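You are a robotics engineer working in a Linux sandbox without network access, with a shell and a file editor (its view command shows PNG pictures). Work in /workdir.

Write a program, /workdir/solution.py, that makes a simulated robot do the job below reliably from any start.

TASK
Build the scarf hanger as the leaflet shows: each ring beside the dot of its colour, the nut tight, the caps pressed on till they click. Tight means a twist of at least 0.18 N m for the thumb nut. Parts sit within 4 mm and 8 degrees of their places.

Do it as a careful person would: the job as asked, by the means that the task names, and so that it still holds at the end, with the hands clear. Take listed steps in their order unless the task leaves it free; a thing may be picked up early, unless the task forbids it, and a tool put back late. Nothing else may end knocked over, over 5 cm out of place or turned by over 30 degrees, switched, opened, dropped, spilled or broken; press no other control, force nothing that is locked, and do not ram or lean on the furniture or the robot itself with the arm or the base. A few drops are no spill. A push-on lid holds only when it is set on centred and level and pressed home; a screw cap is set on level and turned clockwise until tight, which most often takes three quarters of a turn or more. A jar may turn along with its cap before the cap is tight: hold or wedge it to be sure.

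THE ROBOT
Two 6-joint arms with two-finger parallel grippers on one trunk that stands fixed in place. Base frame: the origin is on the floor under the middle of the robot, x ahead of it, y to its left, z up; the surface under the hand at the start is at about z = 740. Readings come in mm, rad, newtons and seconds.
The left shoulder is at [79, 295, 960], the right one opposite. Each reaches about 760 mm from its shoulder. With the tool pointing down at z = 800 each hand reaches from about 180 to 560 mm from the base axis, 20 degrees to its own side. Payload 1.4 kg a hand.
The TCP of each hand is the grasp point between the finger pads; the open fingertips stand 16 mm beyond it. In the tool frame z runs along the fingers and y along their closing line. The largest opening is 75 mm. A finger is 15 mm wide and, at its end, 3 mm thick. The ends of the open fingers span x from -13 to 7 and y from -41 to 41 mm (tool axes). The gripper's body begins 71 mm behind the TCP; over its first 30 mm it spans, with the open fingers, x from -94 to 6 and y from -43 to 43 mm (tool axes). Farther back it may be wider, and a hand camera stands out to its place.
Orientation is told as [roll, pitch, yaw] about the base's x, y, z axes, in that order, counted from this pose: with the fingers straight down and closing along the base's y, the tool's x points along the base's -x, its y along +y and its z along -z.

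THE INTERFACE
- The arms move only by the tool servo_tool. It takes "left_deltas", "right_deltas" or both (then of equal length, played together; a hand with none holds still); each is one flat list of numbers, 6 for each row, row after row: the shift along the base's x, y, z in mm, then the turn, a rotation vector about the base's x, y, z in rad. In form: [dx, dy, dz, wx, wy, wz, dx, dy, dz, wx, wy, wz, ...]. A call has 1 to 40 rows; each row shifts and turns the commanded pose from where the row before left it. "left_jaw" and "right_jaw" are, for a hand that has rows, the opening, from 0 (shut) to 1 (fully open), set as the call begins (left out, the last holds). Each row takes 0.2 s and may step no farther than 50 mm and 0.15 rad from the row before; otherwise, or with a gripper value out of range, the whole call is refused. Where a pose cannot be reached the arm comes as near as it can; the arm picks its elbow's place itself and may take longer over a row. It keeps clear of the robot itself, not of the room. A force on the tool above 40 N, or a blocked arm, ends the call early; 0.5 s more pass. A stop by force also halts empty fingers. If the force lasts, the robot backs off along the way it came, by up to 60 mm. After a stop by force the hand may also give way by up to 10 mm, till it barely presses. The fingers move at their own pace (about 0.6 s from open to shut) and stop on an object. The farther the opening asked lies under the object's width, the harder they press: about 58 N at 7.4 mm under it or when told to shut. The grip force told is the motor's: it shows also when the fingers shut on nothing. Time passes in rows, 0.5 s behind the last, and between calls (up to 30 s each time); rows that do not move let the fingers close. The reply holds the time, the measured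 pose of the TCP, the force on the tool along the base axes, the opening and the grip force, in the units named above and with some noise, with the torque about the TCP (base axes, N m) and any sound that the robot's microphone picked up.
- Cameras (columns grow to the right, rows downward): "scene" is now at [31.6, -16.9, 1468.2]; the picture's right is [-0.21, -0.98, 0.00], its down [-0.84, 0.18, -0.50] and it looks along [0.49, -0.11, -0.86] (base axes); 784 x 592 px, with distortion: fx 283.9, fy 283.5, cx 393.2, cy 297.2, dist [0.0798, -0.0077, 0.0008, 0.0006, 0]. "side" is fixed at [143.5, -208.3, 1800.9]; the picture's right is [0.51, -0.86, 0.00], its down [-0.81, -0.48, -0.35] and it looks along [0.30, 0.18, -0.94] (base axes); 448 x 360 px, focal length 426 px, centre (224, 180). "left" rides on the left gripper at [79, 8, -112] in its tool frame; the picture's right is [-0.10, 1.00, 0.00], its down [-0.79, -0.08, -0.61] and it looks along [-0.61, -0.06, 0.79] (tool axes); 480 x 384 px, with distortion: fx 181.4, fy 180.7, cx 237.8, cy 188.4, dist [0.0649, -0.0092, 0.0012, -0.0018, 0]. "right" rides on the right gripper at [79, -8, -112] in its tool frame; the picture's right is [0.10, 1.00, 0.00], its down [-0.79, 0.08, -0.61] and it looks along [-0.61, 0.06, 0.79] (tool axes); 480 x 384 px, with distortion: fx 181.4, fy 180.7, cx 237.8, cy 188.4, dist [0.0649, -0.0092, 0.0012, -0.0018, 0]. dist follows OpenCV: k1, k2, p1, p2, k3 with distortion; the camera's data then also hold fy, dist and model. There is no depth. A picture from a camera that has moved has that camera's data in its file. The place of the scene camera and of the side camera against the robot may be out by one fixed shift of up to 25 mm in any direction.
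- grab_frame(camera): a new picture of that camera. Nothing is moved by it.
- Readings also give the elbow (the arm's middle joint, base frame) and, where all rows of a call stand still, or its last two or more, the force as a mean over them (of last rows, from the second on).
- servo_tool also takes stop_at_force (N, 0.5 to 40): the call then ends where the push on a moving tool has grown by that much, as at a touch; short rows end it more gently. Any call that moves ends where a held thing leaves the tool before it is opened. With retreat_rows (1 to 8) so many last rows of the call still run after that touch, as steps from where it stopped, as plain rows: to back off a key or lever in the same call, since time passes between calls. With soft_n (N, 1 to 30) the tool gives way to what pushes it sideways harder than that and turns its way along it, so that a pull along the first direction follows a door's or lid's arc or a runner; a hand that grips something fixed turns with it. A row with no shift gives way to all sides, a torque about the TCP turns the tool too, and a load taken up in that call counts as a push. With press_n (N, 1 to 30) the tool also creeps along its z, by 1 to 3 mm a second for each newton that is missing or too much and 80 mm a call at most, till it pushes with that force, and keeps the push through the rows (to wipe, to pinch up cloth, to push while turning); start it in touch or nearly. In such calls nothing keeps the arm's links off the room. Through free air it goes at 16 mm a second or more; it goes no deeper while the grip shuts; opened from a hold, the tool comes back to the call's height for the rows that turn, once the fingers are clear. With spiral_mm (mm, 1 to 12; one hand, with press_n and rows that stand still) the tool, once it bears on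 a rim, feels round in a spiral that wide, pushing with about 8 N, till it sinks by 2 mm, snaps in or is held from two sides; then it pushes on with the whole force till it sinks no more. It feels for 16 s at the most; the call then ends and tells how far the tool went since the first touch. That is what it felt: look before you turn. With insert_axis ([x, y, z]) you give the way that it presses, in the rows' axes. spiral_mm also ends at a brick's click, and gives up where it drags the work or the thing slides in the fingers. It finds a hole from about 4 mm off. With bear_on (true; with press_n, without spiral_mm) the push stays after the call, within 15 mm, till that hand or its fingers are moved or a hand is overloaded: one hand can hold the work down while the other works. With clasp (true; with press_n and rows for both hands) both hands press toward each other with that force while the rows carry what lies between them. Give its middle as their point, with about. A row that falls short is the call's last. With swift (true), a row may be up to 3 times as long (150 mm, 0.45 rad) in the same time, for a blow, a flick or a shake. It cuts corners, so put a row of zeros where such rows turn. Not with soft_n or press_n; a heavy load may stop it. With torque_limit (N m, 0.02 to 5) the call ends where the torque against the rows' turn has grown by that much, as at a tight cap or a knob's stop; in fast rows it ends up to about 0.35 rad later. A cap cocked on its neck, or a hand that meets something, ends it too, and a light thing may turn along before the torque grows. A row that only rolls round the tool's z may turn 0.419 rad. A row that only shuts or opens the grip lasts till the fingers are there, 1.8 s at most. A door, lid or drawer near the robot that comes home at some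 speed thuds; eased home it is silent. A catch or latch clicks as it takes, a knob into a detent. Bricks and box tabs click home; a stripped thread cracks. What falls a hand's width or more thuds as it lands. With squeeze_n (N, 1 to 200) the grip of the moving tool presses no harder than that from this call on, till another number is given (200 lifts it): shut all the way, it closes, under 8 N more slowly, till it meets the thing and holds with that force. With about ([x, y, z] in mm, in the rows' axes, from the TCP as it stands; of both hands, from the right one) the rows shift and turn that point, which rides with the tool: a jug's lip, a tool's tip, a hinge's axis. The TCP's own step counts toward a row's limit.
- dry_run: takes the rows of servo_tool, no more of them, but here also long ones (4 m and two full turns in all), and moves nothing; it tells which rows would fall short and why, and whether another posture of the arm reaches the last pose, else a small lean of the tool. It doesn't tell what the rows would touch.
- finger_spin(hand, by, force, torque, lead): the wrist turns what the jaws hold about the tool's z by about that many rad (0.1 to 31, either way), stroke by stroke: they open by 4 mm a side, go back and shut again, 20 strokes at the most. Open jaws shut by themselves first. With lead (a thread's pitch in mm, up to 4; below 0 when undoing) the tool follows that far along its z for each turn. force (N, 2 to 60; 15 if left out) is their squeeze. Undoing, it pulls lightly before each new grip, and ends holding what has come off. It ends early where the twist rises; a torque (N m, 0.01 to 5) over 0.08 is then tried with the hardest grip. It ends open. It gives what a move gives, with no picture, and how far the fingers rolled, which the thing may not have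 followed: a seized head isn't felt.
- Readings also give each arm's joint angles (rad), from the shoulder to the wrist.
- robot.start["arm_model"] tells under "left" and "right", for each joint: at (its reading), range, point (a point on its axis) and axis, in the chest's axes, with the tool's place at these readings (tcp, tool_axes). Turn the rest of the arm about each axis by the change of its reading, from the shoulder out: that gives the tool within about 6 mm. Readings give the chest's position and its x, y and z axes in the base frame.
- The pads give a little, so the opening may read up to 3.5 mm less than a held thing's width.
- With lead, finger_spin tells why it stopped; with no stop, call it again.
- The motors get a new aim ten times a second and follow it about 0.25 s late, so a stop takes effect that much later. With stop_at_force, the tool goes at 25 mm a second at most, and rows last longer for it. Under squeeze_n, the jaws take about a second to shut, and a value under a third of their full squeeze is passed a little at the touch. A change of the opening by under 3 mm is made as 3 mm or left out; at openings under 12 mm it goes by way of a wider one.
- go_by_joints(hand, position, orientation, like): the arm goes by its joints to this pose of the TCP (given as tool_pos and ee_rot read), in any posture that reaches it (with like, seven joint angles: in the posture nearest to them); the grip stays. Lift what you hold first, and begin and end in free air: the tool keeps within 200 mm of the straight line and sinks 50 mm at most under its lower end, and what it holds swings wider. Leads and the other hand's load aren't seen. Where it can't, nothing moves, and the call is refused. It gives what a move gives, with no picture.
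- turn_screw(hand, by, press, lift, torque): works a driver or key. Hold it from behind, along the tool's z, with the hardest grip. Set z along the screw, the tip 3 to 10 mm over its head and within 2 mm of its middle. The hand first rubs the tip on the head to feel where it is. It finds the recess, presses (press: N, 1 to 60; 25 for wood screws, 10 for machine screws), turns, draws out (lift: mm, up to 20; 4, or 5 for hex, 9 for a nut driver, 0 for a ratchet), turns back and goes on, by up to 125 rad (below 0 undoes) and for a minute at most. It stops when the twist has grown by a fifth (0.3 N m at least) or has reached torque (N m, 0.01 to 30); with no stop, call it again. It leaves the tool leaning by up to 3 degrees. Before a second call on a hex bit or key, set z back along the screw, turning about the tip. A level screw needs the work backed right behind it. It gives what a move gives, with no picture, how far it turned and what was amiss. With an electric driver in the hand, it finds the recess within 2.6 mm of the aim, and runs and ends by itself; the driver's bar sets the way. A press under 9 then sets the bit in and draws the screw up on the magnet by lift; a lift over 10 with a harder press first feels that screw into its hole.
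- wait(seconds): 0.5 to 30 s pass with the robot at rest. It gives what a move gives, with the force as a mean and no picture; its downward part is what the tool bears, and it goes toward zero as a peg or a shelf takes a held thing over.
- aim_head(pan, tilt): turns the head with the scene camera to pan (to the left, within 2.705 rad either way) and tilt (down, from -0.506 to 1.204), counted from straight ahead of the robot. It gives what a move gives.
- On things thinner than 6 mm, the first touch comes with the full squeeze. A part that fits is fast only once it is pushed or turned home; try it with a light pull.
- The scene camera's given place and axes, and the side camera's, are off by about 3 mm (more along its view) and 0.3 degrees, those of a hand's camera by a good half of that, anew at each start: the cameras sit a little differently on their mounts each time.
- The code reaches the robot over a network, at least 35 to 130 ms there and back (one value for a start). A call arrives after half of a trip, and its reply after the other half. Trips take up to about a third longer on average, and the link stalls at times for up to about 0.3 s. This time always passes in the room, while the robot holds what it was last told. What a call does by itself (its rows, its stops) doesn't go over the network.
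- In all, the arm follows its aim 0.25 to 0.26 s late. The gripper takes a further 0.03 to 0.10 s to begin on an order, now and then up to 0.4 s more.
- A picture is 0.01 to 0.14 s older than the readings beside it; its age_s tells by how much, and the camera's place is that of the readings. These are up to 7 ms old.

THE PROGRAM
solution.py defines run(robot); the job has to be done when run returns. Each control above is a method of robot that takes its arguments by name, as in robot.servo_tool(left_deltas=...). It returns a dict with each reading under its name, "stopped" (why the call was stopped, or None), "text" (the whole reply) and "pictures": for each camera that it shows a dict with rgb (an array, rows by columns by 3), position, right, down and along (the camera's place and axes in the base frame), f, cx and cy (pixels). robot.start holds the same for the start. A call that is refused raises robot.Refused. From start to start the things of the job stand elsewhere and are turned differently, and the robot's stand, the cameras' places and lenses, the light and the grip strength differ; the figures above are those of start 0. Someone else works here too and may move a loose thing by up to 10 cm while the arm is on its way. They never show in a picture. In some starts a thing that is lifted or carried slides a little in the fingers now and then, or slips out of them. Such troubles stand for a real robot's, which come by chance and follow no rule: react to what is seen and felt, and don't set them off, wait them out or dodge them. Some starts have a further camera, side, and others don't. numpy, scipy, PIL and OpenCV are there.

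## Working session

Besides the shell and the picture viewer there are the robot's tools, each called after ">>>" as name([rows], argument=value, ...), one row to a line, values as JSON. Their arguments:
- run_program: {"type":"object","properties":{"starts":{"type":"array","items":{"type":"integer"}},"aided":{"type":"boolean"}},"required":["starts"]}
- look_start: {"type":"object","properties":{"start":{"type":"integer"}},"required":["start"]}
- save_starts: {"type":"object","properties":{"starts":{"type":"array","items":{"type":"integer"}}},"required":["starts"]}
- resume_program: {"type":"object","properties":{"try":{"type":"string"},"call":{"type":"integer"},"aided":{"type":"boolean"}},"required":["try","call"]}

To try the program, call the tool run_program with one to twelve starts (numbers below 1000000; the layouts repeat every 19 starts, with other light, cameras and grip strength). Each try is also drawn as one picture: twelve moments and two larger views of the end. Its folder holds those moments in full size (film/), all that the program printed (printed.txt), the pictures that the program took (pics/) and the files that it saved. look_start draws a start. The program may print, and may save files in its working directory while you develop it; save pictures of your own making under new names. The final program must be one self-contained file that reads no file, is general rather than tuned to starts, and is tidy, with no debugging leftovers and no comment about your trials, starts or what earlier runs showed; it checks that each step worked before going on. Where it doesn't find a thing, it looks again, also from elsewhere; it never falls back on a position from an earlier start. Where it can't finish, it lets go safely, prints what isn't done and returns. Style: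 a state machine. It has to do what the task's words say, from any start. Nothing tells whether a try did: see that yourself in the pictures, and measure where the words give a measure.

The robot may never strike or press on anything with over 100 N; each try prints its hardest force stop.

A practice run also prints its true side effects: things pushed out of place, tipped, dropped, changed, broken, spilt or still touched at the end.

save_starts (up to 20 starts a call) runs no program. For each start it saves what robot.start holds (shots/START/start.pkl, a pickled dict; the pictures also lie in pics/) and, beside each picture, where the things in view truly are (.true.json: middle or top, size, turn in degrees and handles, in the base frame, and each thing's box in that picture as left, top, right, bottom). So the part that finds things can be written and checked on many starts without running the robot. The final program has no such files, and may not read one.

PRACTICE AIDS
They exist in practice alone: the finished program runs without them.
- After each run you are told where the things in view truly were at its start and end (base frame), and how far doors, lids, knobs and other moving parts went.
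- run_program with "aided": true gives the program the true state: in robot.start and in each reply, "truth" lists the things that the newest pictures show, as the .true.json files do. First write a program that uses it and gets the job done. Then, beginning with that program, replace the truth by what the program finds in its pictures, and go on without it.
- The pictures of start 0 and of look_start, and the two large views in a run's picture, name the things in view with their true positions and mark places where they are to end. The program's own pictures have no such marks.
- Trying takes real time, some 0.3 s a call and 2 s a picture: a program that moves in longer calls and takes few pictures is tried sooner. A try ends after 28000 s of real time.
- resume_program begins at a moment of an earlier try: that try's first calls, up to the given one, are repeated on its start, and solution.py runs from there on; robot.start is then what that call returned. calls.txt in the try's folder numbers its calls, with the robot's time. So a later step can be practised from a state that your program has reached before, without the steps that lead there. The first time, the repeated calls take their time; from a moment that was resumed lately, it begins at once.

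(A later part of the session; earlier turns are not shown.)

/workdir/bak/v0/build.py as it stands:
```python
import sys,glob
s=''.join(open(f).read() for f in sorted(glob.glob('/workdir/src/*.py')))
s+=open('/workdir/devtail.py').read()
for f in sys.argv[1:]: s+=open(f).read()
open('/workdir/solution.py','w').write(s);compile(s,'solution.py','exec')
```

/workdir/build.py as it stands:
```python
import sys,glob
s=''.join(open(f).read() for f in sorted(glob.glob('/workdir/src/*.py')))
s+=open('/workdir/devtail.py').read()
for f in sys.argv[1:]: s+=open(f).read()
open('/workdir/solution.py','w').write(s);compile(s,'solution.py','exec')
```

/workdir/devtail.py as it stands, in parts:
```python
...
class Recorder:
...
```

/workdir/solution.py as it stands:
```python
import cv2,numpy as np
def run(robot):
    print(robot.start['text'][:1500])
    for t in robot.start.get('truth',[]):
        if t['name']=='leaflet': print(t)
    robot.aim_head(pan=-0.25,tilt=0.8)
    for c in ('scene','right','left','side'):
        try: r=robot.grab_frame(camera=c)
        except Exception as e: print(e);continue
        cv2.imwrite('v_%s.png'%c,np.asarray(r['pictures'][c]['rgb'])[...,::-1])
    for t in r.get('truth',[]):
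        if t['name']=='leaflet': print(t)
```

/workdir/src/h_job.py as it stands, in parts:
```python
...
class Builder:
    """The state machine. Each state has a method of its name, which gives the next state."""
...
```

```bash
cd /workdir; cat src/f_survey.py src/g_plan.py
```

```text
# ---------------------------------------------------------------- the survey

def find_bar(view, low, high):
    """The bar's fit in a picture from afar."""
    fits = [seek_bar(view, BAR.outline, T, np.array([10, 10, 10, 0.003, 0.003, 0.04]))
            for _, T in TopView(view, low, high, BAR_TOP).matches(BAR, 3)]
    best = max(fits, key=lambda fit: fit.count, default=None)
    if best is None or best.count < 90:
        raise Trouble("the bar is not in sight")
    return best


def sightings(view, top, kind, count):
    """Up to so many parts of a kind that lie in a top view, the surest first."""
    found = []
    for score, T in top.matches(kind, count + 2):
        fit = Fit(view, kind.outline, T, lying_spread(kind, 4), (2.5, 1.5, 1.5))
        note("cand", kind.name, float(score), fit)
        if score > (0.7 if kind is CAP else 0.38):
            found.append((score + fit.share / 2, Part(kind, levelled(fit.pose))))
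    return [part for _, part in sorted(found, key=lambda pair: -pair[0])][:count]


def table_view(bench, view, low=-np.inf, high=np.inf):
    """A top view of the table between low and high, without the hanger."""
    for kind, T in [(BAR, bench.bar)] + bench.seated():
        hide_thing(view, kind, T)
    return TopView(view, np.maximum(low, bench.low - (10, 70)), np.minimum(high, bench.high + (0, 70)))


def find_parts(bench, view):
    """Renews the list of loose parts from a view of the whole table. What it hides stays as it was known."""
    top, wanted, parts = table_view(bench, view), [seat.kind for seat in bench.seats if not seat.filled], []
    for kind in dict.fromkeys(wanted):
        found = sightings(view, top, kind, wanted.count(kind))
        found += [part for part in bench.parts if part.kind is kind and not top.shows(part.place)
                  and all(norm(part.place - other.place) > 12 for other in found)]
        parts += found[:wanted.count(kind)]
    bench.parts = parts


def outlooks(bench, arm, low, high, marks, slack, attempt):
    """Free stances between low and high, and which of the marks the hand's camera shows well from each."""
    stances = np.random.default_rng(attempt).uniform(low, high, (5000, 5))
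    stances = stances[bench.obstacles(slack=slack).allow(arm, stances, WIDE_OPEN, room=0.15)][:400]
    shown = []
    for tool in tool_at(stances):
        view = arm.masked(arm.lens, tool, WIDE_OPEN)
        bench.hide_leaflet(view)
        shown.append(view.shows(view.project(marks), 25) & (norm(marks - view.pose[:3, 3], axis=1) < 300))
    return stances, np.array(shown)


def calibration_stances(bench, arm, attempt):
    """Stances as unlike as can be that show much of the bar, the one farthest from the leaflet first.
    Each is within reach by what is known of the arm when its turn comes."""
    x, y = bench.bar[:2, 3]
    stances, shown = outlooks(bench, arm, (x - 220, y - 280, 55, -2.6, -0.1), (x + 120, y + 280, 120, 2.6, 0.45),
                              carry(bench.bar, BAR.outline[:, [0, 1, 5]]), WIDE, attempt)
    stances = stances[shown.sum(1) >= min(120, np.quantile(shown.sum(1), 0.8))]
    joints = arm.calibration.joints_for(tool_at(stances)) * [2, 2, 2, 1.5, 2, 0.7]
    chosen = [int(np.argmin(stances[:, 0]))]
    while len(chosen) < 7:
        chosen.append(int(norm(joints[:, None] - joints[chosen], axis=-1).min(1).argmax()))
    stance, obstacles = stances[chosen[0]], bench.obstacles(slack=ROOMY)
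    while chosen:
        stance = stances[chosen.pop(int(effort(stances[chosen], stance).argmin()))]
        yield stances[np.argmin(effort(stances, stance) + 999 * ~obstacles.allow(arm, stances, WIDE_OPEN, room=0.12))]


# ---------------------------------------------------------------- planning

PITCHES = np.radians([0, 8, 16, 24, 32, 40, 47])
GRIP_HEIGHT, LOOK_HEIGHT = 2.0, 30.0


def grasps_round(middle, radius, width, degrees):
    """Grasps as (x, y, tool yaw, width) that close toward the middle of a circle, both ways round."""
    return [(*(middle + radius * np.array([np.cos(a), np.sin(a)])), a + side, width)
            for a in np.radians(degrees) for side in (-np.pi / 2, np.pi / 2)]


RING_GRASPS = np.array(grasps_round(RING_MIDDLE, 0, 2 * RING_OUT, range(-48, 49, 12))
                       + grasps_round(RING_MIDDLE, RING_OUT - 3, 6.0, range(-210, 31, 15)))
BAR_GRASPS = np.array([(side * x, (back - 37.5) / 2, yaw, back + 37.5)
                       for x, back in ((117, 16), (185, -1)) for side in (-1, 1) for yaw in (0, np.pi)])
GRASPS = {BAR: BAR_GRASPS,
          HOOK: np.array(grasps_round(BOW_MIDDLE, (BOW_OUT + BOW_IN) / 2, BOW_OUT - BOW_IN, range(-34, 171, 12))
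                         + grasps_round(NECK_MIDDLE, 0, BOW_OUT - BOW_IN, [132.3])),
          **{ring: RING_GRASPS for ring in RINGS.values()},
          **{kind: np.array(grasps_round(np.zeros(2), 0, width, range(0, 180, 12)))
             for kind, width in ((DISC, 36), (NUT, 28), (CAP, 17))}}


def opening(width):
    return np.minimum(width + 18, WIDE_OPEN)


def grasp_stances(poses, grasps, pitches):
    """Stances by pose, grasp and pitch."""
    stances = np.zeros(poses.shape[:-2] + (len(grasps), len(pitches), 5))
    stances[..., :3] = carry(poses, np.c_[grasps[:, :2], np.full(len(grasps), GRIP_HEIGHT - TABLE)])[..., None, :]
    stances[..., 3] = wrapped(yaw_of(poses)[..., None] + grasps[:, 2])[..., None]
    stances[..., 4] = pitches
    return stances


def handling_costs(arm, kind, poses, obstacles, room=0.06):
    """How awkward it is to take or set down a part, by pose, grasp and pitch."""
    grasps = GRASPS[kind]
    stances = grasp_stances(poses, grasps, PITCHES)
    allowed = np.zeros(stances.shape[:-1], bool)
    for width in set(grasps[:, 3]):
        some = stances[:, grasps[:, 3] == width]
        allowed[:, grasps[:, 3] == width] = obstacles.allow(arm, some, opening(width), room=room)
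    above = stances[allowed] + (0, 0, LOOK_HEIGHT, 0, 0)
    allowed[allowed] = obstacles.allow(arm, above, opening(grasps[:, 3].min()), room=room - 0.03)
    cramp = np.maximum(0.35 - joint_room(arm.calibration.joints_for(tool_at(stances))), 0)
    return np.where(allowed, (PITCHES / 0.8) ** 2 + cramp, np.inf)


@functools.cache
def seating_costs(arm, kind):
    """What it adds, by grasp and pitch, to have to bring a part's hole exactly over its pin: the hole
    should be in plain sight, and near the fingers, since the wrist gives way to a long lever."""
    grasps, costs = GRASPS[kind], 3 * (PITCHES / 0.8) ** 2
    if kind.is_round:
        return costs
    costs = costs + np.maximum(norm(grasps[:, :2], axis=1, keepdims=True) ** 2 - 43 ** 2, 0) / 60 ** 2
    tab = np.c_[box_points(-9, 9, -9, 9), np.full(4, 11)]
    for width in set(grasps[:, 3]):
        view = arm.masked(arm.lens, np.eye(4), width)
        grips = inv(tool_at(grasp_stances(flat(0, 0), grasps[grasps[:, 3] == width], PITCHES))) @ flat(0, 0)
        hidden = 1 - view.shows(view.project(carry(grips, tab)), 12).mean(-1)
        sight = carry(inv(grips), [view.pose[:3, 3]])[..., 0, :]
        slant = norm(sight[..., :2], axis=-1) / sight[..., 2]
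        costs[grasps[:, 3] == width] += 4 * hidden + 0.25 * slant ** 2
    return costs


def footprint(kind, margin):
    """Points that cover a part and a margin round it."""
    corners = np.vstack([piece[::2] if len(piece) > 8 else piece for piece in kind.pieces])
    corners = np.vstack([corners, kind.middle[:2], (0, 0)])
    points = (corners[:, None] + np.vstack([disc_points((0, 0), margin, 6), (0, 0)])).reshape(-1, 2)
    return np.c_[points, np.zeros(len(points))]


def lies_in(zone, part):
    return not zone.clear(carry(levelled(part.pose), footprint(part.kind, 0)) + UP)


def free_spots(bench, kind, obstacles, count):
    """Some poses in which a part may be laid on the table, those that both arms reach first."""
    chance = np.random.default_rng(0)
    places = chance.uniform(np.r_[bench.low, -np.pi], np.r_[bench.high, np.pi], (6000, 3))
    nearer, farther = np.sort([norm(places[:, :2] - ARM_BASE[hand][:2], axis=1) for hand in HANDS], 0)
    places = places[np.argsort(np.maximum(farther, 560) + chance.exponential(150, len(places)) + 999 * (nearer > 540))]
    poses = flat(places[:, 0], places[:, 1], places[:, 2] * (not kind.is_round))
    points = carry(poses, footprint(kind, 9)) + UP
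    return poses[obstacles.clear(points) & (bench.overhang(points) < -6)][:count]


class Grasp:
    """How an arm takes a thing: where in the thing's frame, across what width, and how it leans."""

    def __init__(self, arm, kind, index, pitch):
        self.arm, self.kind, self.spot, self.pitch = arm, kind, GRASPS[kind][index], PITCHES[pitch]
        self.width = self.spot[3]

    def stance(self, lying, lift=0.0):
        return grasp_stances(lying, self.spot[None], [self.pitch])[0, 0] + (0, 0, lift, 0, 0)


def easiest(arms, kind, costs):
    """The grasp with the least of the costs by arm, grasp and pitch; None where none is possible."""
    k, index, pitch = np.unravel_index(np.argmin(costs), np.shape(costs))
    return Grasp(arms[k], kind, index, pitch) if np.isfinite(np.min(costs)) else None


class Hop:
    """One carry of a part, to a pose on the table or to its seat."""

    def __init__(self, part, grasp, goal, end_grasp, seat, cost):
        self.part, self.grasp, self.goal, self.end_grasp, self.seat, self.cost = part, grasp, goal, end_grasp, seat, cost


def plan_hop(bench, arms, part, zone, seat=None, slack=0):
    """The first carry of the easiest chain that takes a part to its seat, by way of up to two spots on the
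    table where it changes hands or grasp. Without a seat, the carry to a spot outside the zone."""
    kind, obstacles, roomy = part.kind, bench.obstacles(part, slack), bench.obstacles(part, ROOMY)
    taken = Obstacles(np.maximum(roomy.heights, zone.heights))
    known = np.array([part.pose] + ([bench.bar @ seat.pose] if seat else []))
    for spot_count in (0, 160, 400) if seat else (160, 400):
        poses = np.r_[known, free_spots(bench, kind, taken, spot_count)]
        spots = slice(len(known), None)
        costs = np.stack([np.r_[handling_costs(arm, kind, known, obstacles),
                                handling_costs(arm, kind, poses[spots], roomy, room=0.16)] for arm in arms], 1)
        to_go = np.full(len(poses), np.inf)
        if seat:
            costs[1] += [np.broadcast_to(seating_costs(arm, kind), costs.shape[2:]) for arm in arms]
            to_go[1] = 0
        else:
            to_go[spots] = norm(poses[spots, :2, 3] - part.pose[:2, 3], axis=1) / 500
        # A round part need not be set down with the yaw that it was taken with.
        links = costs.min(2, keepdims=True) if kind.is_round else costs
        shape, links = links.shape, links.reshape(len(poses), -1)
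        for _ in range(2 if seat else 0):
            to_go[spots] = 1 + (links[spots] + (links + to_go[:, None]).min(0)).min(1)
        totals = 1 + links[0] + links + to_go[:, None]
        if totals.min() < (5 if spot_count else 2.2):
            break
    if not np.isfinite(totals.min()):
        return None
    node, k, first, pitch = np.unravel_index(totals.argmin(), shape)
    last = first
    if kind.is_round:
        yaws = GRASPS[kind][:, 2]
        twist = np.abs(wrapped(yaws + yaw_of(poses[node]) - (yaws + yaw_of(poses[0]))[:, None]))
        both = costs[0, k, :, pitch, None] + costs[node, k, :, pitch] + 0.02 * twist
        first, last = np.unravel_index(both.argmin(), both.shape)
    return Hop(part, Grasp(arms[k], kind, first, pitch), poses[node], Grasp(arms[k], kind, last, pitch),
               seat if node < len(known) else None, totals.min())


def sliding_grasp(bench, arms, site, obstacles):
    """The easiest grasp by which to slide the bar to a site. Its tapering ends would slip out of a grip."""
    costs = np.array([handling_costs(arm, BAR, slide(bench.bar, site, 4), obstacles).max(0) for arm in arms])
    return easiest(arms, BAR, np.where(np.abs(BAR_GRASPS[:, :1]) < 150, costs, np.inf))


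SPIN_RADIUS, NUT_GRIP_HEIGHT, NUT_OPENING = 116.0, BAR_TOP + DISC_TOP + 3, 42.0


def longest_stroke(arm, stud, obstacles):
    """The widest range of yaws through which a hand can turn over the stud."""
    yaws = np.arange(-3.1, 3.1, 0.1)
    stances = np.stack(np.broadcast_arrays(*stud[:2], NUT_GRIP_HEIGHT, yaws, 0.0), -1)
    free = (obstacles.allow(arm, stances, NUT_OPENING, room=0.1)
            & obstacles.allow(arm, at_height(stances, 50), NUT_OPENING, room=0.03))
    runs = np.flatnonzero(np.diff(np.r_[0, free, 0])).reshape(-1, 2)
    first, end = max(runs, key=np.diff, default=(0, 1))
    return yaws[first], yaws[end - 1]


def steadying_costs(arm, bar, stud, obstacles):
    """How awkward it is, by grasp and pitch, to straddle the near end of the bar clear of the hand at the nut."""
    stances = grasp_stances(bar, BAR_GRASPS, PITCHES)
    apart = norm(carry(tool_at(stances), PALM)[..., :2] - stud[:2], axis=-1).min(-1) - SPIN_RADIUS
    possible = (apart > 42) & ((stances[..., 1] - stud[1]) * ARM_BASE[arm.hand][1] > 0)
    return np.where(possible, handling_costs(arm, BAR, bar[None], obstacles)[0] + np.maximum(48 - apart, 0) / 10, np.inf)


class Tightening:
    """How one arm turns the nut, from the high yaw to the low one, while its peer keeps the bar from turning."""

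    def __init__(self, arm, bar, obstacles):
        self.arm, self.stud = arm, carry(bar, [[0, STUD_Y, 0]])[0]
        self.low, self.high = longest_stroke(arm, self.stud, obstacles)
        costs = steadying_costs(arm.peer, bar, self.stud, obstacles)
        self.steadying = easiest([arm.peer], BAR, costs[None])
        self.cost = 4 / (self.high - self.low) - 1.5 + costs.min() if self.high - self.low > 0.8 else np.inf


def plan_tightening(arms, bar, obstacles):
    return min((Tightening(arm, bar, obstacles) for arm in arms), key=lambda plan: plan.cost)


def building_cost(bench, arms, site, seats):
    """How awkward it is to fill these seats with the bar at a site."""
    clamped = bench.seats[2].done
    shapes = [carry(site @ seat.pose, footprint(seat.kind, 0)) for seat in bench.seats if seat.filled or seat in seats]
    overhang = bench.overhang(np.vstack([carry(site, footprint(BAR, 0))] + shapes[clamped:]))
    points = np.vstack([carry(site, footprint(BAR, 0))] + shapes) + UP
    if overhang > 20 or not bench.fixed[TIGHT].clear(points):
        return np.inf
    cost = max(overhang + 14, 0) / 8 + clamped * max(bench.overhang(points), 0) / 40 + (not bench.fixed[ROOMY].clear(points))
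    for kind in dict.fromkeys(seat.kind for seat in seats):
        poses = np.array([site @ seat.pose for seat in seats if seat.kind is kind])
        costs = [handling_costs(arm, kind, poses, bench.fixed[0]) + seating_costs(arm, kind) for arm in arms]
        cost += np.min(costs, (0, 2, 3)).sum()
        if kind is NUT:
            cost += plan_tightening(arms, site, bench.fixed[0]).cost
    return cost


def choose_site(bench, arms):
    """Where to go on building: where the bar lies, unless it is much easier elsewhere. The bar may be
    moved again between the work at the stud and the work at the pegs."""
    stages = [[seat for seat in seats if not seat.done] for seats in (bench.seats[:3], bench.seats[3:])]
    now, *later = [seats for seats in stages if seats]

    def cost_at(site, limit):
        cost = building_cost(bench, arms, site, now)
        if cost < limit:
            zone = bench.reserved(site)
            cost += sum(lies_in(zone, part) for part in bench.parts)
            cost += sum(min(building_cost(bench, arms, site, seats), 5) for seats in later)
        return cost

    best, least = bench.bar, cost_at(bench.bar, np.inf)
    x, y, yaw = *bench.bar[:2, 3], yaw_of(bench.bar)
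    sites = np.array([flat(x + dx, y + dy, yaw + share * (np.sign(yaw) * np.pi / 2 - yaw))
                      for dx in range(-180, 141, 10) for dy in (0, -35, 35, -70, 70) for share in (1, 0.5)])
    moves = 2.5 + bar_apart(sites, bench.bar) / 100
    for move, site in sorted(zip(moves, sites), key=lambda pair: pair[0]):
        if move < least:
            cost = move + cost_at(site, least - move)
            if cost < least and sliding_grasp(bench, arms, site, bench.fixed[0]):
                best, least = site, cost
    note("site", least, gap(best, bench.bar))
    return best


def grasp_room(bench, arms, part):
    """The room on the table that a hand would need to take a part if nothing else lay near."""
    room = Obstacles()
    grasp = easiest(arms, part.kind, [handling_costs(arm, part.kind, part.pose[None], bench.fixed[TIGHT])[0] for arm in arms])
    for point in carry(tool_at(grasp.stance(part.pose)), np.vstack([*fingers(opening(grasp.width)), PALM])) if grasp else []:
        if point[2] < TABLE + 18:
            room.add(point[None], 18, 10)
    return room


def plan_fetch(bench, arms, parts, zone, seat=None):
    """The easiest carry that brings one of the parts nearer to the seat, or without a seat out of the zone.
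    That may be to take away a part that lies in the hand's way."""
    for slack in (0, TIGHT):
        hops = [hop for part in parts if (hop := plan_hop(bench, arms, part, zone, seat, slack))]
        if hops:
            return min(hops, key=lambda hop: hop.cost)
    for part in parts:
        room = grasp_room(bench, arms, part)
        both = Obstacles(np.maximum(room.heights, zone.heights))
        for other in bench.parts:
            if other is not part and lies_in(room, other) and (hop := plan_hop(bench, arms, other, both, slack=TIGHT)):
                return hop
    raise Trouble(f"no hand can bring the {parts[0].kind.name} to its place")
```

```bash
cd /workdir; sed -n 1,290p src/h_job.py
```

```text
# ---------------------------------------------------------------- the job

PARKED = {"left": np.array([215.0, 520.0, 220.0, 0.6, 0.0]), "right": np.array([215.0, -520.0, 220.0, -0.6, 0.0])}
HEAD_AIMS = ((0.0, 0.95), (-0.15, 0.85), (0.15, 1.05))
SNUG_TWIST, FINAL_TWIST = 0.12, 0.36
PATIENCE, MOST_STEPS = 10, 300


class Hold:
    """A part in a hand. Its grip is its pose in the tool's frame."""

    def __init__(self, grasp, lying, view):
        self.arm, self.kind, self.width = grasp.arm, grasp.kind, grasp.arm.width
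        self.pivot = flat(*grasp.spot[:2], 0, 0)
        self.outline = self.kind.outline - np.r_[grasp.spot[:2], np.zeros(9)]
        self.grip = inv(self.arm.tool) @ lying
        self.grip[1, 3] -= (self.grip @ self.pivot)[1, 3]
        self.grip = self.first_grip = self.fitted(view, [2.0, 0.4, 0.2, 0.003, 0.003, 0.09])

    @property
    def pose(self):
        return self.arm.tool @ self.grip

    @property
    def lost(self):
        return self.arm.width < self.width / 2

    def load(self):
        rim = self.kind.rim[::4, :2]
        return carry(self.grip, np.c_[rim, np.zeros(len(rim))])

    def fitted(self, view, spread):
        """The grip that a view shows. The spread is along the pads, across them and upward."""
        spread = np.array(spread) * [1, 1, 1, 1, 1, 0.01 if self.kind.is_round else 1]
        frame = flat(0, 0, self.arm.stance[3], 0)
        problem = view.within(frame), self.outline, inv(frame) @ self.pose @ self.pivot, spread
        unmoved, moved = Fit(*problem, (1.5, 1.5, 1.5)), best_fit(*problem)
        fit = moved if moved.score > unmoved.score + 3 else unmoved
        note("grip", fit, problem[0], gap(fit.pose, problem[2])[:3], self.arm.width)
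        return inv(self.arm.tool) @ frame @ fit.pose @ inv(self.pivot) if fit.share > 0.25 else self.grip

    def follow(self, view):
        """Keeps up with the part as it settles in the fingers. A picture cannot tell whether it slid along
        them or down, so one that has slid has to be taken anew."""
        spread = [2.5, 0.3, 0.1, 0.003, 0.01, 1] if self.kind.is_round else [2.0, 0.25, 0.5, 0.012, 0.035, 0.02]
        step = gap(self.fitted(view, spread), self.grip)
        self.grip = nudged(self.grip, step * (0.5 if self.kind.is_round and norm(step[:3]) < 1.2 else 1))
        slid = gap(self.grip @ self.pivot, self.first_grip @ self.pivot)
        note("slid", slid[:3], np.degrees(slid[3:]))
        if self.lost or norm(slid[:3]) > (1.4 if self.kind.is_round else 2.5) or norm(slid[3:]) > 0.14:
            raise Trouble(f"the {self.kind.name} has slid in the fingers")


class State(enum.Enum):
    EXPLORE = "find the bar, the table and the leaflet"
    CALIBRATE = "learn where an arm truly is"
    SURVEY = "find the bar and the loose parts again"
    PLAN = "choose the next step"
    SEARCH = "look for a missing part with the hands' cameras"
    SLIDE = "slide the bar to where there is room"
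    PICK = "take a part"
    LAY = "set the part down on the table"
    MOUNT = "put the part on its pin"
    INSPECT = "see that the part sits in its seat"
    TIGHTEN = "turn the nut tight"
    PRESS = "press a cap home"
    RECOVER = "let go safely after a trouble"
    FINISH = "clear the hands and tell what is not done"
    END = "stop"


class Builder:
    """The state machine. Each state has a method of its name, which gives the next state."""

    def __init__(self, robot):
        self.robot, self.state = robot, State.EXPLORE
        self.arms = left, right = [Arm(robot, hand) for hand in HANDS]
        left.peer, right.peer = right, left
        self.bench = self.hop = self.hold = self.site = None
        self.scene_drop, self.setbacks, self.relocating = 0.0, 0, False

    def run(self):
        for step in itertools.count():
            if self.state is State.END:
                break
            if step == MOST_STEPS:
                self.setbacks, self.state = PATIENCE + 1, State.RECOVER
            checkpoint(self)
            try:
                self.state = getattr(self, self.state.name.lower())()
            except (Trouble, self.robot.Refused) as trouble:
                print(f"Trying to {self.state.value}: {trouble}.")
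                self.setbacks += 1
                self.state = State.RECOVER if self.setbacks <= PATIENCE + 3 else State.FINISH

    @property
    def seat(self):
        """The first seat whose part is not yet fast."""
        return next((seat for seat in self.bench.seats if not seat.done), None)

    # -------- moving and looking

    def travel(self, arm, goal, width=None, load=NO_LOAD, slack=0):
        for attempt, slack in enumerate((slack, TIGHT, TIGHT, TIGHT)):
            obstacles = self.bench.obstacles(slack=slack)
            stances = self.bench.route(arm, obstacles, goal, arm.width if width is None else width, load)
            if stances is not None:
                arm.move(tool_at(stances), width=width, rest=2)
                if effort(arm.stance, goal) < 35:
                    return
            if attempt in (1, 2):
                inward = np.r_[ARM_BASE[arm.hand][:2] * (0, 0.8) + (340, 0) - arm.stance[:2]]
                arm.shift([*(12 * inward / max(norm(inward), 12)), 25, 0, 0, 0], pace=0.25)
        raise Trouble(f"the {arm.hand} hand has no free way")

    def park(self):
        for arm in self.arms:
            if effort(arm.stance, PARKED[arm.hand]) > 50:
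                self.travel(arm, PARKED[arm.hand])

    def scene(self):
        view = View(self.robot.grab_frame(camera="scene")["pictures"]["scene"])
        view.pose[2, 3] -= self.scene_drop
        return view

    def look(self, arm):
        return self.bench.prepared(arm.look())

    def sight_bar(self, view):
        """The bar's pose as a hand's view shows it."""
        fit = self.bench.fit_bar(view, [(self.hold.kind, self.hold.pose)] if self.hold else [])
        if fit.share < 0.5:
            raise Trouble("the bar is not where it was")
        self.bench.bar = levelled(fit.pose)
        return fit.pose

    # -------- finding out

    def explore(self):
        for arm in self.arms:
            arm.move(tool_at(between(arm.stance, PARKED[arm.hand], 8)), width=WIDE_OPEN)
        pan, tilt = HEAD_AIMS[self.setbacks % len(HEAD_AIMS)]
        self.robot.aim_head(pan=pan, tilt=tilt)
        view = self.scene()
        x, y = np.meshgrid(np.arange(380, 560, 6), np.arange(-350, 350, 6))
        view.balance(np.c_[x.ravel(), y.ravel(), np.full(x.size, TABLE)])
        fit = find_bar(view, (200, -400), (760, 400))
        self.scene_drop += fit.pose[2, 3] - TABLE
        view.pose[2, 3] -= fit.pose[2, 3] - TABLE
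        bar = levelled(fit.pose)
        low, high = find_table(view, bar)
        leaflet = find_leaflet(view, (low[0] + 150, bar[1, 3] - 250), (high[0] - 60, bar[1, 3] + 250))
        colours = read_dots(view, bar)
        if leaflet is None or colours is None:
            raise Trouble("the leaflet or the dots are not in sight")
        self.bench = Bench(bar, colours, low, high, leaflet)
        note("bench", bar[:2, 3], np.degrees(yaw_of(bar)), low, high, leaflet[:2, 3], colours)
        return State.SURVEY

    def calibrate(self):
        bench, arm = self.bench, next(arm for arm in self.arms if not arm.calibration.done)
        arm.calibration = calibration = Calibration(arm.hand, arm.calibration.mount)
        for stance in calibration_stances(bench, arm, self.setbacks):
            known = len(calibration.sightings)
            self.travel(arm, stance, slack=WIDE if known < 2 else 0)
            view = self.look(arm)
            spread = np.array([20, 20, 8, 0.05, 0.05, 0.06]) / (1 + known / 2)
            fit = seek_bar(view, bench.bar_outline, bench.bar, spread)
            note("bar", arm.hand, fit, view)
            if fit.count > 90 and fit.share > 0.65:
                note("calib", calibration.add(arm.reading, view, fit, bench.bar), fit.count)
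        self.park()
        fit = bench.fit_bar(bench.prepared(self.scene()))
        if len(calibration.sightings) < 5 or fit.share < 0.5 or bar_apart(fit.pose, bench.bar) > 3:
            raise Trouble("the bar has not stayed in sight and in place")
        calibration.done = True
        return State.PLAN

    def survey(self):
        self.park()
        if self.setbacks > PATIENCE:
            return State.FINISH
        bench, view = self.bench, self.bench.prepared(self.scene())
        fit = bench.fit_bar(view)
        if fit.share < 0.5:
            fit = find_bar(view, bench.low - 40, bench.high)
        bench.bar = levelled(fit.pose)
        find_parts(bench, view)
        note("survey", view, fit, [part.kind.name[:2] for part in bench.parts])
        return State.PLAN

    def search(self):
        bench, kind = self.bench, self.seat.kind
        marks = bench.bare[::5]
        view = bench.prepared(self.scene())
        worth = np.where(view.shows(view.project(marks)), 1.0, 5.0)
        views = [outlooks(bench, arm, (*bench.low - 100, 60, -2.2, 0), (*bench.high, 130, 2.2, 0.7), marks, ROOMY,
                          self.setbacks) for arm in self.arms]
        for _ in range(10):
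            arm, (stances, shown) = max(zip(self.arms, views), key=lambda pair: (pair[1][1] @ worth).max())
            best = np.argmax(shown @ worth)
            worth[shown[best]] *= 0.1
            if effort(arm.peer.stance, PARKED[arm.peer.hand]) > 50:
                self.park()
            self.travel(arm, stances[best], width=WIDE_OPEN)
            view = self.look(arm)
            found = sightings(view, table_view(bench, view, view.pose[:2, 3] - 260, view.pose[:2, 3] + 260), kind, 1)
            note("search", view, stances[best], len(found))
            if found:
                bench.parts += found
                self.park()
                return State.PLAN
        raise Trouble(f"the {kind.name} is nowhere to be seen")

    def plan(self):
        bench, seat = self.bench, self.seat
        if not all(arm.calibration.done for arm in self.arms):
            return State.CALIBRATE
        if seat is None:
            return State.FINISH
        if seat.filled and not seat.checked:
            return State.INSPECT
        if seat.filled and seat.kind is CAP:
            return State.PRESS
        if seat.filled and np.isfinite(plan_tightening(self.arms, bench.bar, bench.obstacles(BAR)).cost):
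            return State.TIGHTEN
        if self.site is None or not self.relocating and bar_apart(self.site, bench.bar) > 15:
            self.site = choose_site(bench, self.arms)
            self.relocating = self.site is not bench.bar
        staying = not self.relocating
        zone = bench.reserved(bench.bar if staying else self.site)
        wanted = [part for part in bench.parts if part.kind is seat.kind]
        in_way = [part for part in bench.parts if lies_in(zone, part) and not (staying and part in wanted)]
        if in_way and (seat.filled or not staying or not seat.kind.is_round):
            self.hop = plan_fetch(bench, self.arms, in_way, zone)
        elif not staying:
            return State.SLIDE
        elif seat.filled:
            self.site = None
            raise Trouble("the nut is out of reach")
        elif not wanted:
            return State.SEARCH
        else:
            self.hop = plan_fetch(bench, self.arms, wanted, zone, seat)
        hop = self.hop
        note("HOP", hop.part.kind.name, hop.grasp.arm.hand, hop.grasp.spot, np.degrees(hop.grasp.pitch), hop.part.pose[:2, 3], hop.goal[:2, 3], bool(hop.seat), hop.cost)
        return State.PICK

    # -------- handling

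    def reach_over(self, grasp, lying):
        """Brings the open hand over a thing and looks at it."""
        self.travel(grasp.arm, grasp.stance(lying, LOOK_HEIGHT), width=opening(grasp.width))
        return self.look(grasp.arm)

    def lower(self, grasp, lying):
        """Brings the open fingers down beside a thing. Tells how high the table is there."""
        arm = grasp.arm
        arm.approach(tool_at(grasp.stance(lying)), (16, 9, 3))
        floor = arm.touch_down(3 + GRIP_HEIGHT)
        height = arm.stance[2]
        if height > 5:
            raise Trouble(f"a finger has landed on something beside the {grasp.kind.name}")
        arm.rise_to(floor + GRIP_HEIGHT)
        note("low", gap(arm.tool, tool_at(grasp.stance(lying)))[:2], arm.tool[2, 3] - floor, height)
        return TABLE + height

    def grip(self, grasp):
        grasp.arm.servo(width=0, rest=4)
        note("shut", grasp.arm.stance[2], grasp.arm.width)
        if not -4.5 < grasp.arm.width - grasp.width < 3:
            raise Trouble(f"the fingers did not close on the {grasp.kind.name}")

    def release(self, arm):
        arm.servo(width=arm.width + 14, rest=3, squeeze_n=200)
        self.hold = None
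        arm.withdraw(32)

    def slide(self):
        bench = self.bench
        grasp = sliding_grasp(bench, self.arms, self.site, bench.obstacles(BAR))
        if grasp is None:
            self.site = None
            raise Trouble("no hand can take the bar")
        arm = grasp.arm
        self.sight_bar(self.reach_over(grasp, bench.bar))
        self.lower(grasp, bench.bar)
        self.grip(grasp)
```

```bash
cd /workdir; sed -n 291,560p src/h_job.py
```

```text
        for _ in range(3):
            self.sight_bar(self.look(arm))
            note("slide", gap(self.site, bench.bar))
            if bar_apart(self.site, bench.bar) < 5:
                break
            grip = inv(bench.bar) @ arm.calibration.true_tool(arm.command)
            if arm.servo(arm.calibration.reading_for(slide(bench.bar, self.site) @ grip), pace=0.2, rest=2):
                raise Trouble("the bar does not slide")
            bench.bar = self.site
        self.relocating = False
        self.release(arm)
        return State.SURVEY

    def pick(self):
        grasp, part = self.hop.grasp, self.hop.part
        view, kind = self.reach_over(grasp, part.pose), part.kind
        fit = best_fit(view, kind.outline, part.pose, lying_spread(kind, 4, 1.5))
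        note("pick", kind.name, fit, view, gap(fit.pose, part.pose)[:3])
        if fit.share < 0.4:
            self.bench.parts.remove(part)
            raise Trouble(f"the {kind.name} is not where it was")
        part.pose = levelled(fit.pose)
        floor = self.lower(grasp, part.pose)
        self.grip(grasp)
        sight = carry(fit.pose, [kind.middle])[0] - view.pose[:3, 3]
        lying = nudged(levelled(fit.pose, fit.pose[2, 3]), np.r_[sight / sight[2] * (floor - fit.pose[2, 3]), 0, 0, 0])
        self.bench.parts.remove(part)
        self.hold = Hold(grasp, lying, self.look(grasp.arm))
        grasp.arm.rise(30)
        return State.MOUNT if self.hop.seat else State.LAY

    def carry_to(self, lift):
        hold = self.hold
        if not hold.lost:
            self.travel(hold.arm, self.hop.end_grasp.stance(self.hop.goal, lift), load=hold.load())
        if hold.lost:
            raise Trouble(f"the {hold.kind.name} has slipped out of the fingers")

    def set_down(self):
        hold, arm = self.hold, self.hold.arm
        arm.touch_down(hold.pose[2, 3] - TABLE - 2)
        arm.rise_to(arm.tool[2, 3] + 0.7)
        self.bench.parts.append(Part(hold.kind, levelled(hold.pose)))
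        self.release(arm)

    def lay(self):
        self.carry_to(26)
        self.set_down()
        return State.SURVEY

    # -------- mounting

    def sight_seat(self):
        """Where the held part has to go, by a new picture of it and of the bar."""
        hold, view = self.hold, self.look(self.hold.arm)
        hold.follow(view)
        bar = self.sight_bar(view)
        x, y, z = (bar @ self.seat.pose)[:3, 3]
        goal = flat(x, y, yaw_of(hold.pose if hold.kind.is_round else bar), z)
        note("sight", gap(hold.pose, goal)[:3], np.degrees(gap(hold.pose, goal)[3:]))
        return goal

    def hover(self, goal):
        """Brings the held part's hole just over its pin, and tells where its seat is."""
        hold, arm = self.hold, self.hold.arm
        for stage in range(6):
            miss = gap(raised(goal, self.seat.lift + 2.5), hold.pose)[:3]
            if norm(miss[:2]) < 0.4 + 0.12 * stage and miss[2] > -2:
                break
            if miss[2] > 1.2:
                arm.rise_to(arm.tool[2, 3] + miss[2] + 1)
            else:
                arm.shift(np.r_[0.7 * miss[:2], min(miss[2], 0) * 0.7, 0, 0, 0], pace=0.1)
            goal = self.sight_seat()
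        return goal

    def comes_free(self, height):
        """Lifts the held part off its pin. Where the bar comes along, sets both down again."""
        arm = self.hold.arm
        before = (self.sight_bar(self.look(arm)) @ self.seat.pose)[2, 3]
        arm.rise_to(arm.tool[2, 3] + height)
        lifted = (self.sight_bar(self.look(arm)) @ self.seat.pose)[2, 3] - before
        note("lifted", lifted)
        if lifted > 2.5:
            arm.touch_down(lifted - 1)
        return lifted <= 2.5

    def thread(self):
        """Puts the held part's hole over its pin. Where it lands on the pin's tip, it is rubbed about on it."""
        hold, arm, lift = self.hold, self.hold.arm, self.seat.lift

        def depth():
            return goal[2, 3] + lift - hold.pose[2, 3]

        arm.move([raised(self.sight_seat() @ inv(hold.grip), lift + 7)])
        for attempt in range(4):
            goal = self.hover(self.sight_seat())
            arm.rise(depth() - 6.5, pace=0.06, rest=2)
            note("SUNK", attempt, depth(), gap(hold.pose, goal)[:2], arm.push)
            if depth() < 3 and hold.kind.is_round:
                arm.turn_about(hold.pose[:3, 3], [0.2, -0.2, 0], rest=2)
                note("TWISTED", depth(), gap(hold.pose, goal)[:2], arm.push)
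            goal = self.sight_seat()
            for radius in (2.0, 2.8, 3.5):
                miss = gap(goal, hold.pose)[:2]
                if depth() > 3 or norm(miss) > 6:
                    break
                arm.rub(0.7 * miss, radius)
                goal = self.sight_seat()
                note("RUBBED", depth(), gap(hold.pose, goal)[:2], arm.push)
            note("DEPTH", depth(), gap(hold.pose, goal)[:2])
            if depth() > 3 and norm(gap(hold.pose, goal)[:2]) < 3 or not self.comes_free(max(depth(), 0) + 4):
                return goal
        raise Trouble(f"the {hold.kind.name} does not go on its pin")

    def mount(self):
        hold, arm, seat = self.hold, self.hold.arm, self.seat
        self.carry_to(seat.lift + 12)
        clicks = arm.clicks
        goal = self.thread()
        if seat.kind is CAP:
            seat.done = arm.clicks > clicks or arm.press_home()
        elif seat.kind is not NUT:
            arm.touch_down(hold.pose[2, 3] - goal[2, 3])
            note("DOWN", gap(hold.pose, goal), arm.push)
            if hold.pose[2, 3] - goal[2, 3] > 2:
                arm.turn_about(goal[:3, 3], [0.1, -0.1, 0], rest=2)
                arm.touch_down(0)
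                note("DOWN2", gap(hold.pose, goal), arm.push)
        arm.rise_to(arm.tool[2, 3] + 0.7)
        self.release(arm)
        seat.filled = True
        return self.succeeded() if seat.done else State.INSPECT

    def succeeded(self):
        self.setbacks = 0
        return State.SURVEY

    def seat_fit(self, view):
        """The fit of the newest part in its seat, and how far off it sits."""
        seat, bar = self.seat, self.sight_bar(view)
        fit = best_fit(view, seat.kind.outline, bar @ seat.pose, np.array([0.7, 0.7, 3, 0.04, 0.04, 0.04]))
        note("SEATED", seat.kind.name, fit, view, gap(inv(bar) @ fit.pose, seat.pose))
        return fit, gap(inv(bar) @ fit.pose, seat.pose)

    def inspect(self):
        seat, grasp = self.seat, self.hop.end_grasp
        stance = grasp.stance(self.bench.bar @ seat.pose, LOOK_HEIGHT)
        if effort(grasp.arm.stance, stance) > 40:
            self.travel(grasp.arm, stance)
        fit, off = self.seat_fit(self.look(grasp.arm))
        loose = seat.kind in (NUT, CAP)
        if (fit.share < 0.4 or norm(off[:2]) > 3 or off[2] > (seat.lift if loose else 2.7)
                or abs(off[5]) > 0.1 and not seat.kind.is_round):
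            seat.filled = False
            self.bench.parts += [Part(seat.kind, levelled(fit.pose))] * (not seat.kind.is_round)
            raise Trouble(f"the {seat.kind.name} does not sit in its seat")
        seat.checked, seat.done = True, not loose
        return State.SURVEY if loose else self.succeeded()

    def press(self):
        bench, seat = self.bench, self.seat
        costs = [handling_costs(arm, CAP, (bench.bar @ seat.pose)[None], bench.obstacles())[0] for arm in self.arms]
        grasp = easiest(self.arms, CAP, costs)
        if grasp is None:
            raise Trouble("the cap is out of reach")
        arm = grasp.arm
        self.travel(arm, grasp.stance(bench.bar @ seat.pose, LOOK_HEIGHT), width=0)
        self.sight_bar(self.look(arm))
        arm.approach(tool_at(grasp.stance(bench.bar @ seat.pose, CAP.height)), (12, 7, 3))
        clicked, firm = arm.press_home(), arm.push > 0.8 * FIRM_PUSH
        height = arm.stance[2]
        arm.withdraw(32)
        if not (clicked or firm and abs(height - BAR_TOP - CAP.height) < 3):
            raise Trouble("the cap does not click")
        seat.done = True
        return self.succeeded()

    def stroke(self, plan, nut, idle, snug):
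        """Takes the nut and turns it, in one sweep while it runs free and by small steps once it is snug.
        Tells how hard it came to turn."""
        arm = plan.arm

        def commands(first, last):
            yaws = np.linspace(first, last, int(abs(last - first) / 0.12) + 2)[1:]
            return arm.calibration.reading_for(tool_at([(*nut[:2], nut[2] - TABLE + 3, yaw, 0) for yaw in yaws]))

        arm.servo(commands(arm.stance[3], plan.high), rest=2, pace=1.0 if idle else 0.2)
        if effort(arm.stance, np.r_[nut[:2], NUT_GRIP_HEIGHT, plan.high, 0]) > 20:
            raise Trouble("the hand does not get to the nut")
        arm.servo(width=0, rest=6, squeeze_n=200 if snug else 15)
        if not 22 < arm.width < 31:
            raise Trouble("the fingers did not close on the nut")
        twist = 0.0
        if snug:
            for yaw in np.arange(plan.high, plan.low + 0.07, -0.07)[:14]:
                arm.servo(commands(yaw, yaw - 0.07), rest=3)
                twist = arm.twist - np.median(idle or [0.05])
                note("twist", arm.stance, twist, arm.peer.stance)
                if twist > FINAL_TWIST:
                    break
        elif arm.servo(commands(plan.high, plan.low), rest=2, torque_limit=SNUG_TWIST):
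            twist = SNUG_TWIST
        else:
            idle.append(arm.twist)
        note("stroke", arm.stance, arm.twist, twist, arm.peer.stance)
        arm.servo(width=NUT_OPENING, rest=3, squeeze_n=200)
        return twist

    def tighten(self):
        bench, seat = self.bench, self.seat
        plan = plan_tightening(self.arms, bench.bar, bench.obstacles(BAR))
        arm, helper, idle, twist = plan.arm, plan.arm.peer, [], 0.0
        self.travel(arm, np.r_[plan.stud[:2], 55, plan.high, 0], width=NUT_OPENING)
        self.sight_bar(self.look(arm))
        if norm(carry(bench.bar, [[0, STUD_Y, 0]])[0] - plan.stud) > 10:
            raise Trouble("the bar has moved")
        self.travel(helper, plan.steadying.stance(bench.bar, LOOK_HEIGHT), width=opening(plan.steadying.width))
        self.lower(plan.steadying, bench.bar)
        helper.servo(width=plan.steadying.width + 9, rest=3)
        nut = (self.sight_bar(self.look(arm)) @ seat.pose)[:3, 3]
        arm.move(tool_at([(*nut[:2], NUT_GRIP_HEIGHT + 16, plan.high, 0)]))
        for _ in range(8 + int(50 / (plan.high - plan.low))):
            twist = self.stroke(plan, nut, idle, twist >= SNUG_TWIST)
            if twist > FINAL_TWIST:
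                break
        arm.withdraw(32)
        self.release(helper)
        if twist <= FINAL_TWIST or self.seat_fit(self.look(arm))[1][2] > 4.5:
            self.setbacks += 2
            raise Trouble("the nut does not come down tight")
        seat.done, self.site = True, None
        return self.succeeded()

    # -------- troubles and the end

    def recover(self):
        if self.bench is None:
            return State.EXPLORE
        hold, hop = self.hold, self.hop
        if hold and not hold.lost:
            seat, hop.seat = hop.seat, None
            if seat and hold.kind is NUT and norm(gap(hold.pose, self.bench.bar @ seat.pose)[:3]) < seat.lift + 4:
                if not self.comes_free(8):
                    seat.filled = True
                    self.release(hold.arm)
                    return State.INSPECT
            hold.arm.withdraw(max(TABLE + 45 - hold.pose[2, 3], 0))
            hop.goal, hop.end_grasp = hop.part.pose, hop.grasp
            return State.LAY
        self.hold = None
        for arm in self.arms:
            if arm.stance[2] < 28:
                self.release(arm)
        return State.SURVEY

    def finish(self):
        with contextlib.suppress(Trouble, self.robot.Refused):
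            if self.hold:
                self.set_down()
            if self.bench:
                self.park()
        seats = self.bench.seats if self.bench else seats_in_order(COLOURS)
        missing = [seat.kind.name for seat in seats if not seat.done]
        print("Not done: " + ", ".join(missing) + "." if missing else "The hanger is built.")
        return State.END
```

```bash
cd /workdir; cat > xa.py <<'E'
def run(robot):
    try: Builder(Recorder(robot)).run()
    except Exception: traceback.print_exc(file=__import__('sys').stdout)
    print(' '*2000)
E
python3 build.py xa.py; cp -r src bak/src_029; df -h /workdir | tail -1; du -sh runs
```

```text
/dev/vda        252G  9.3G   72G  12% /
6.9G	runs
```

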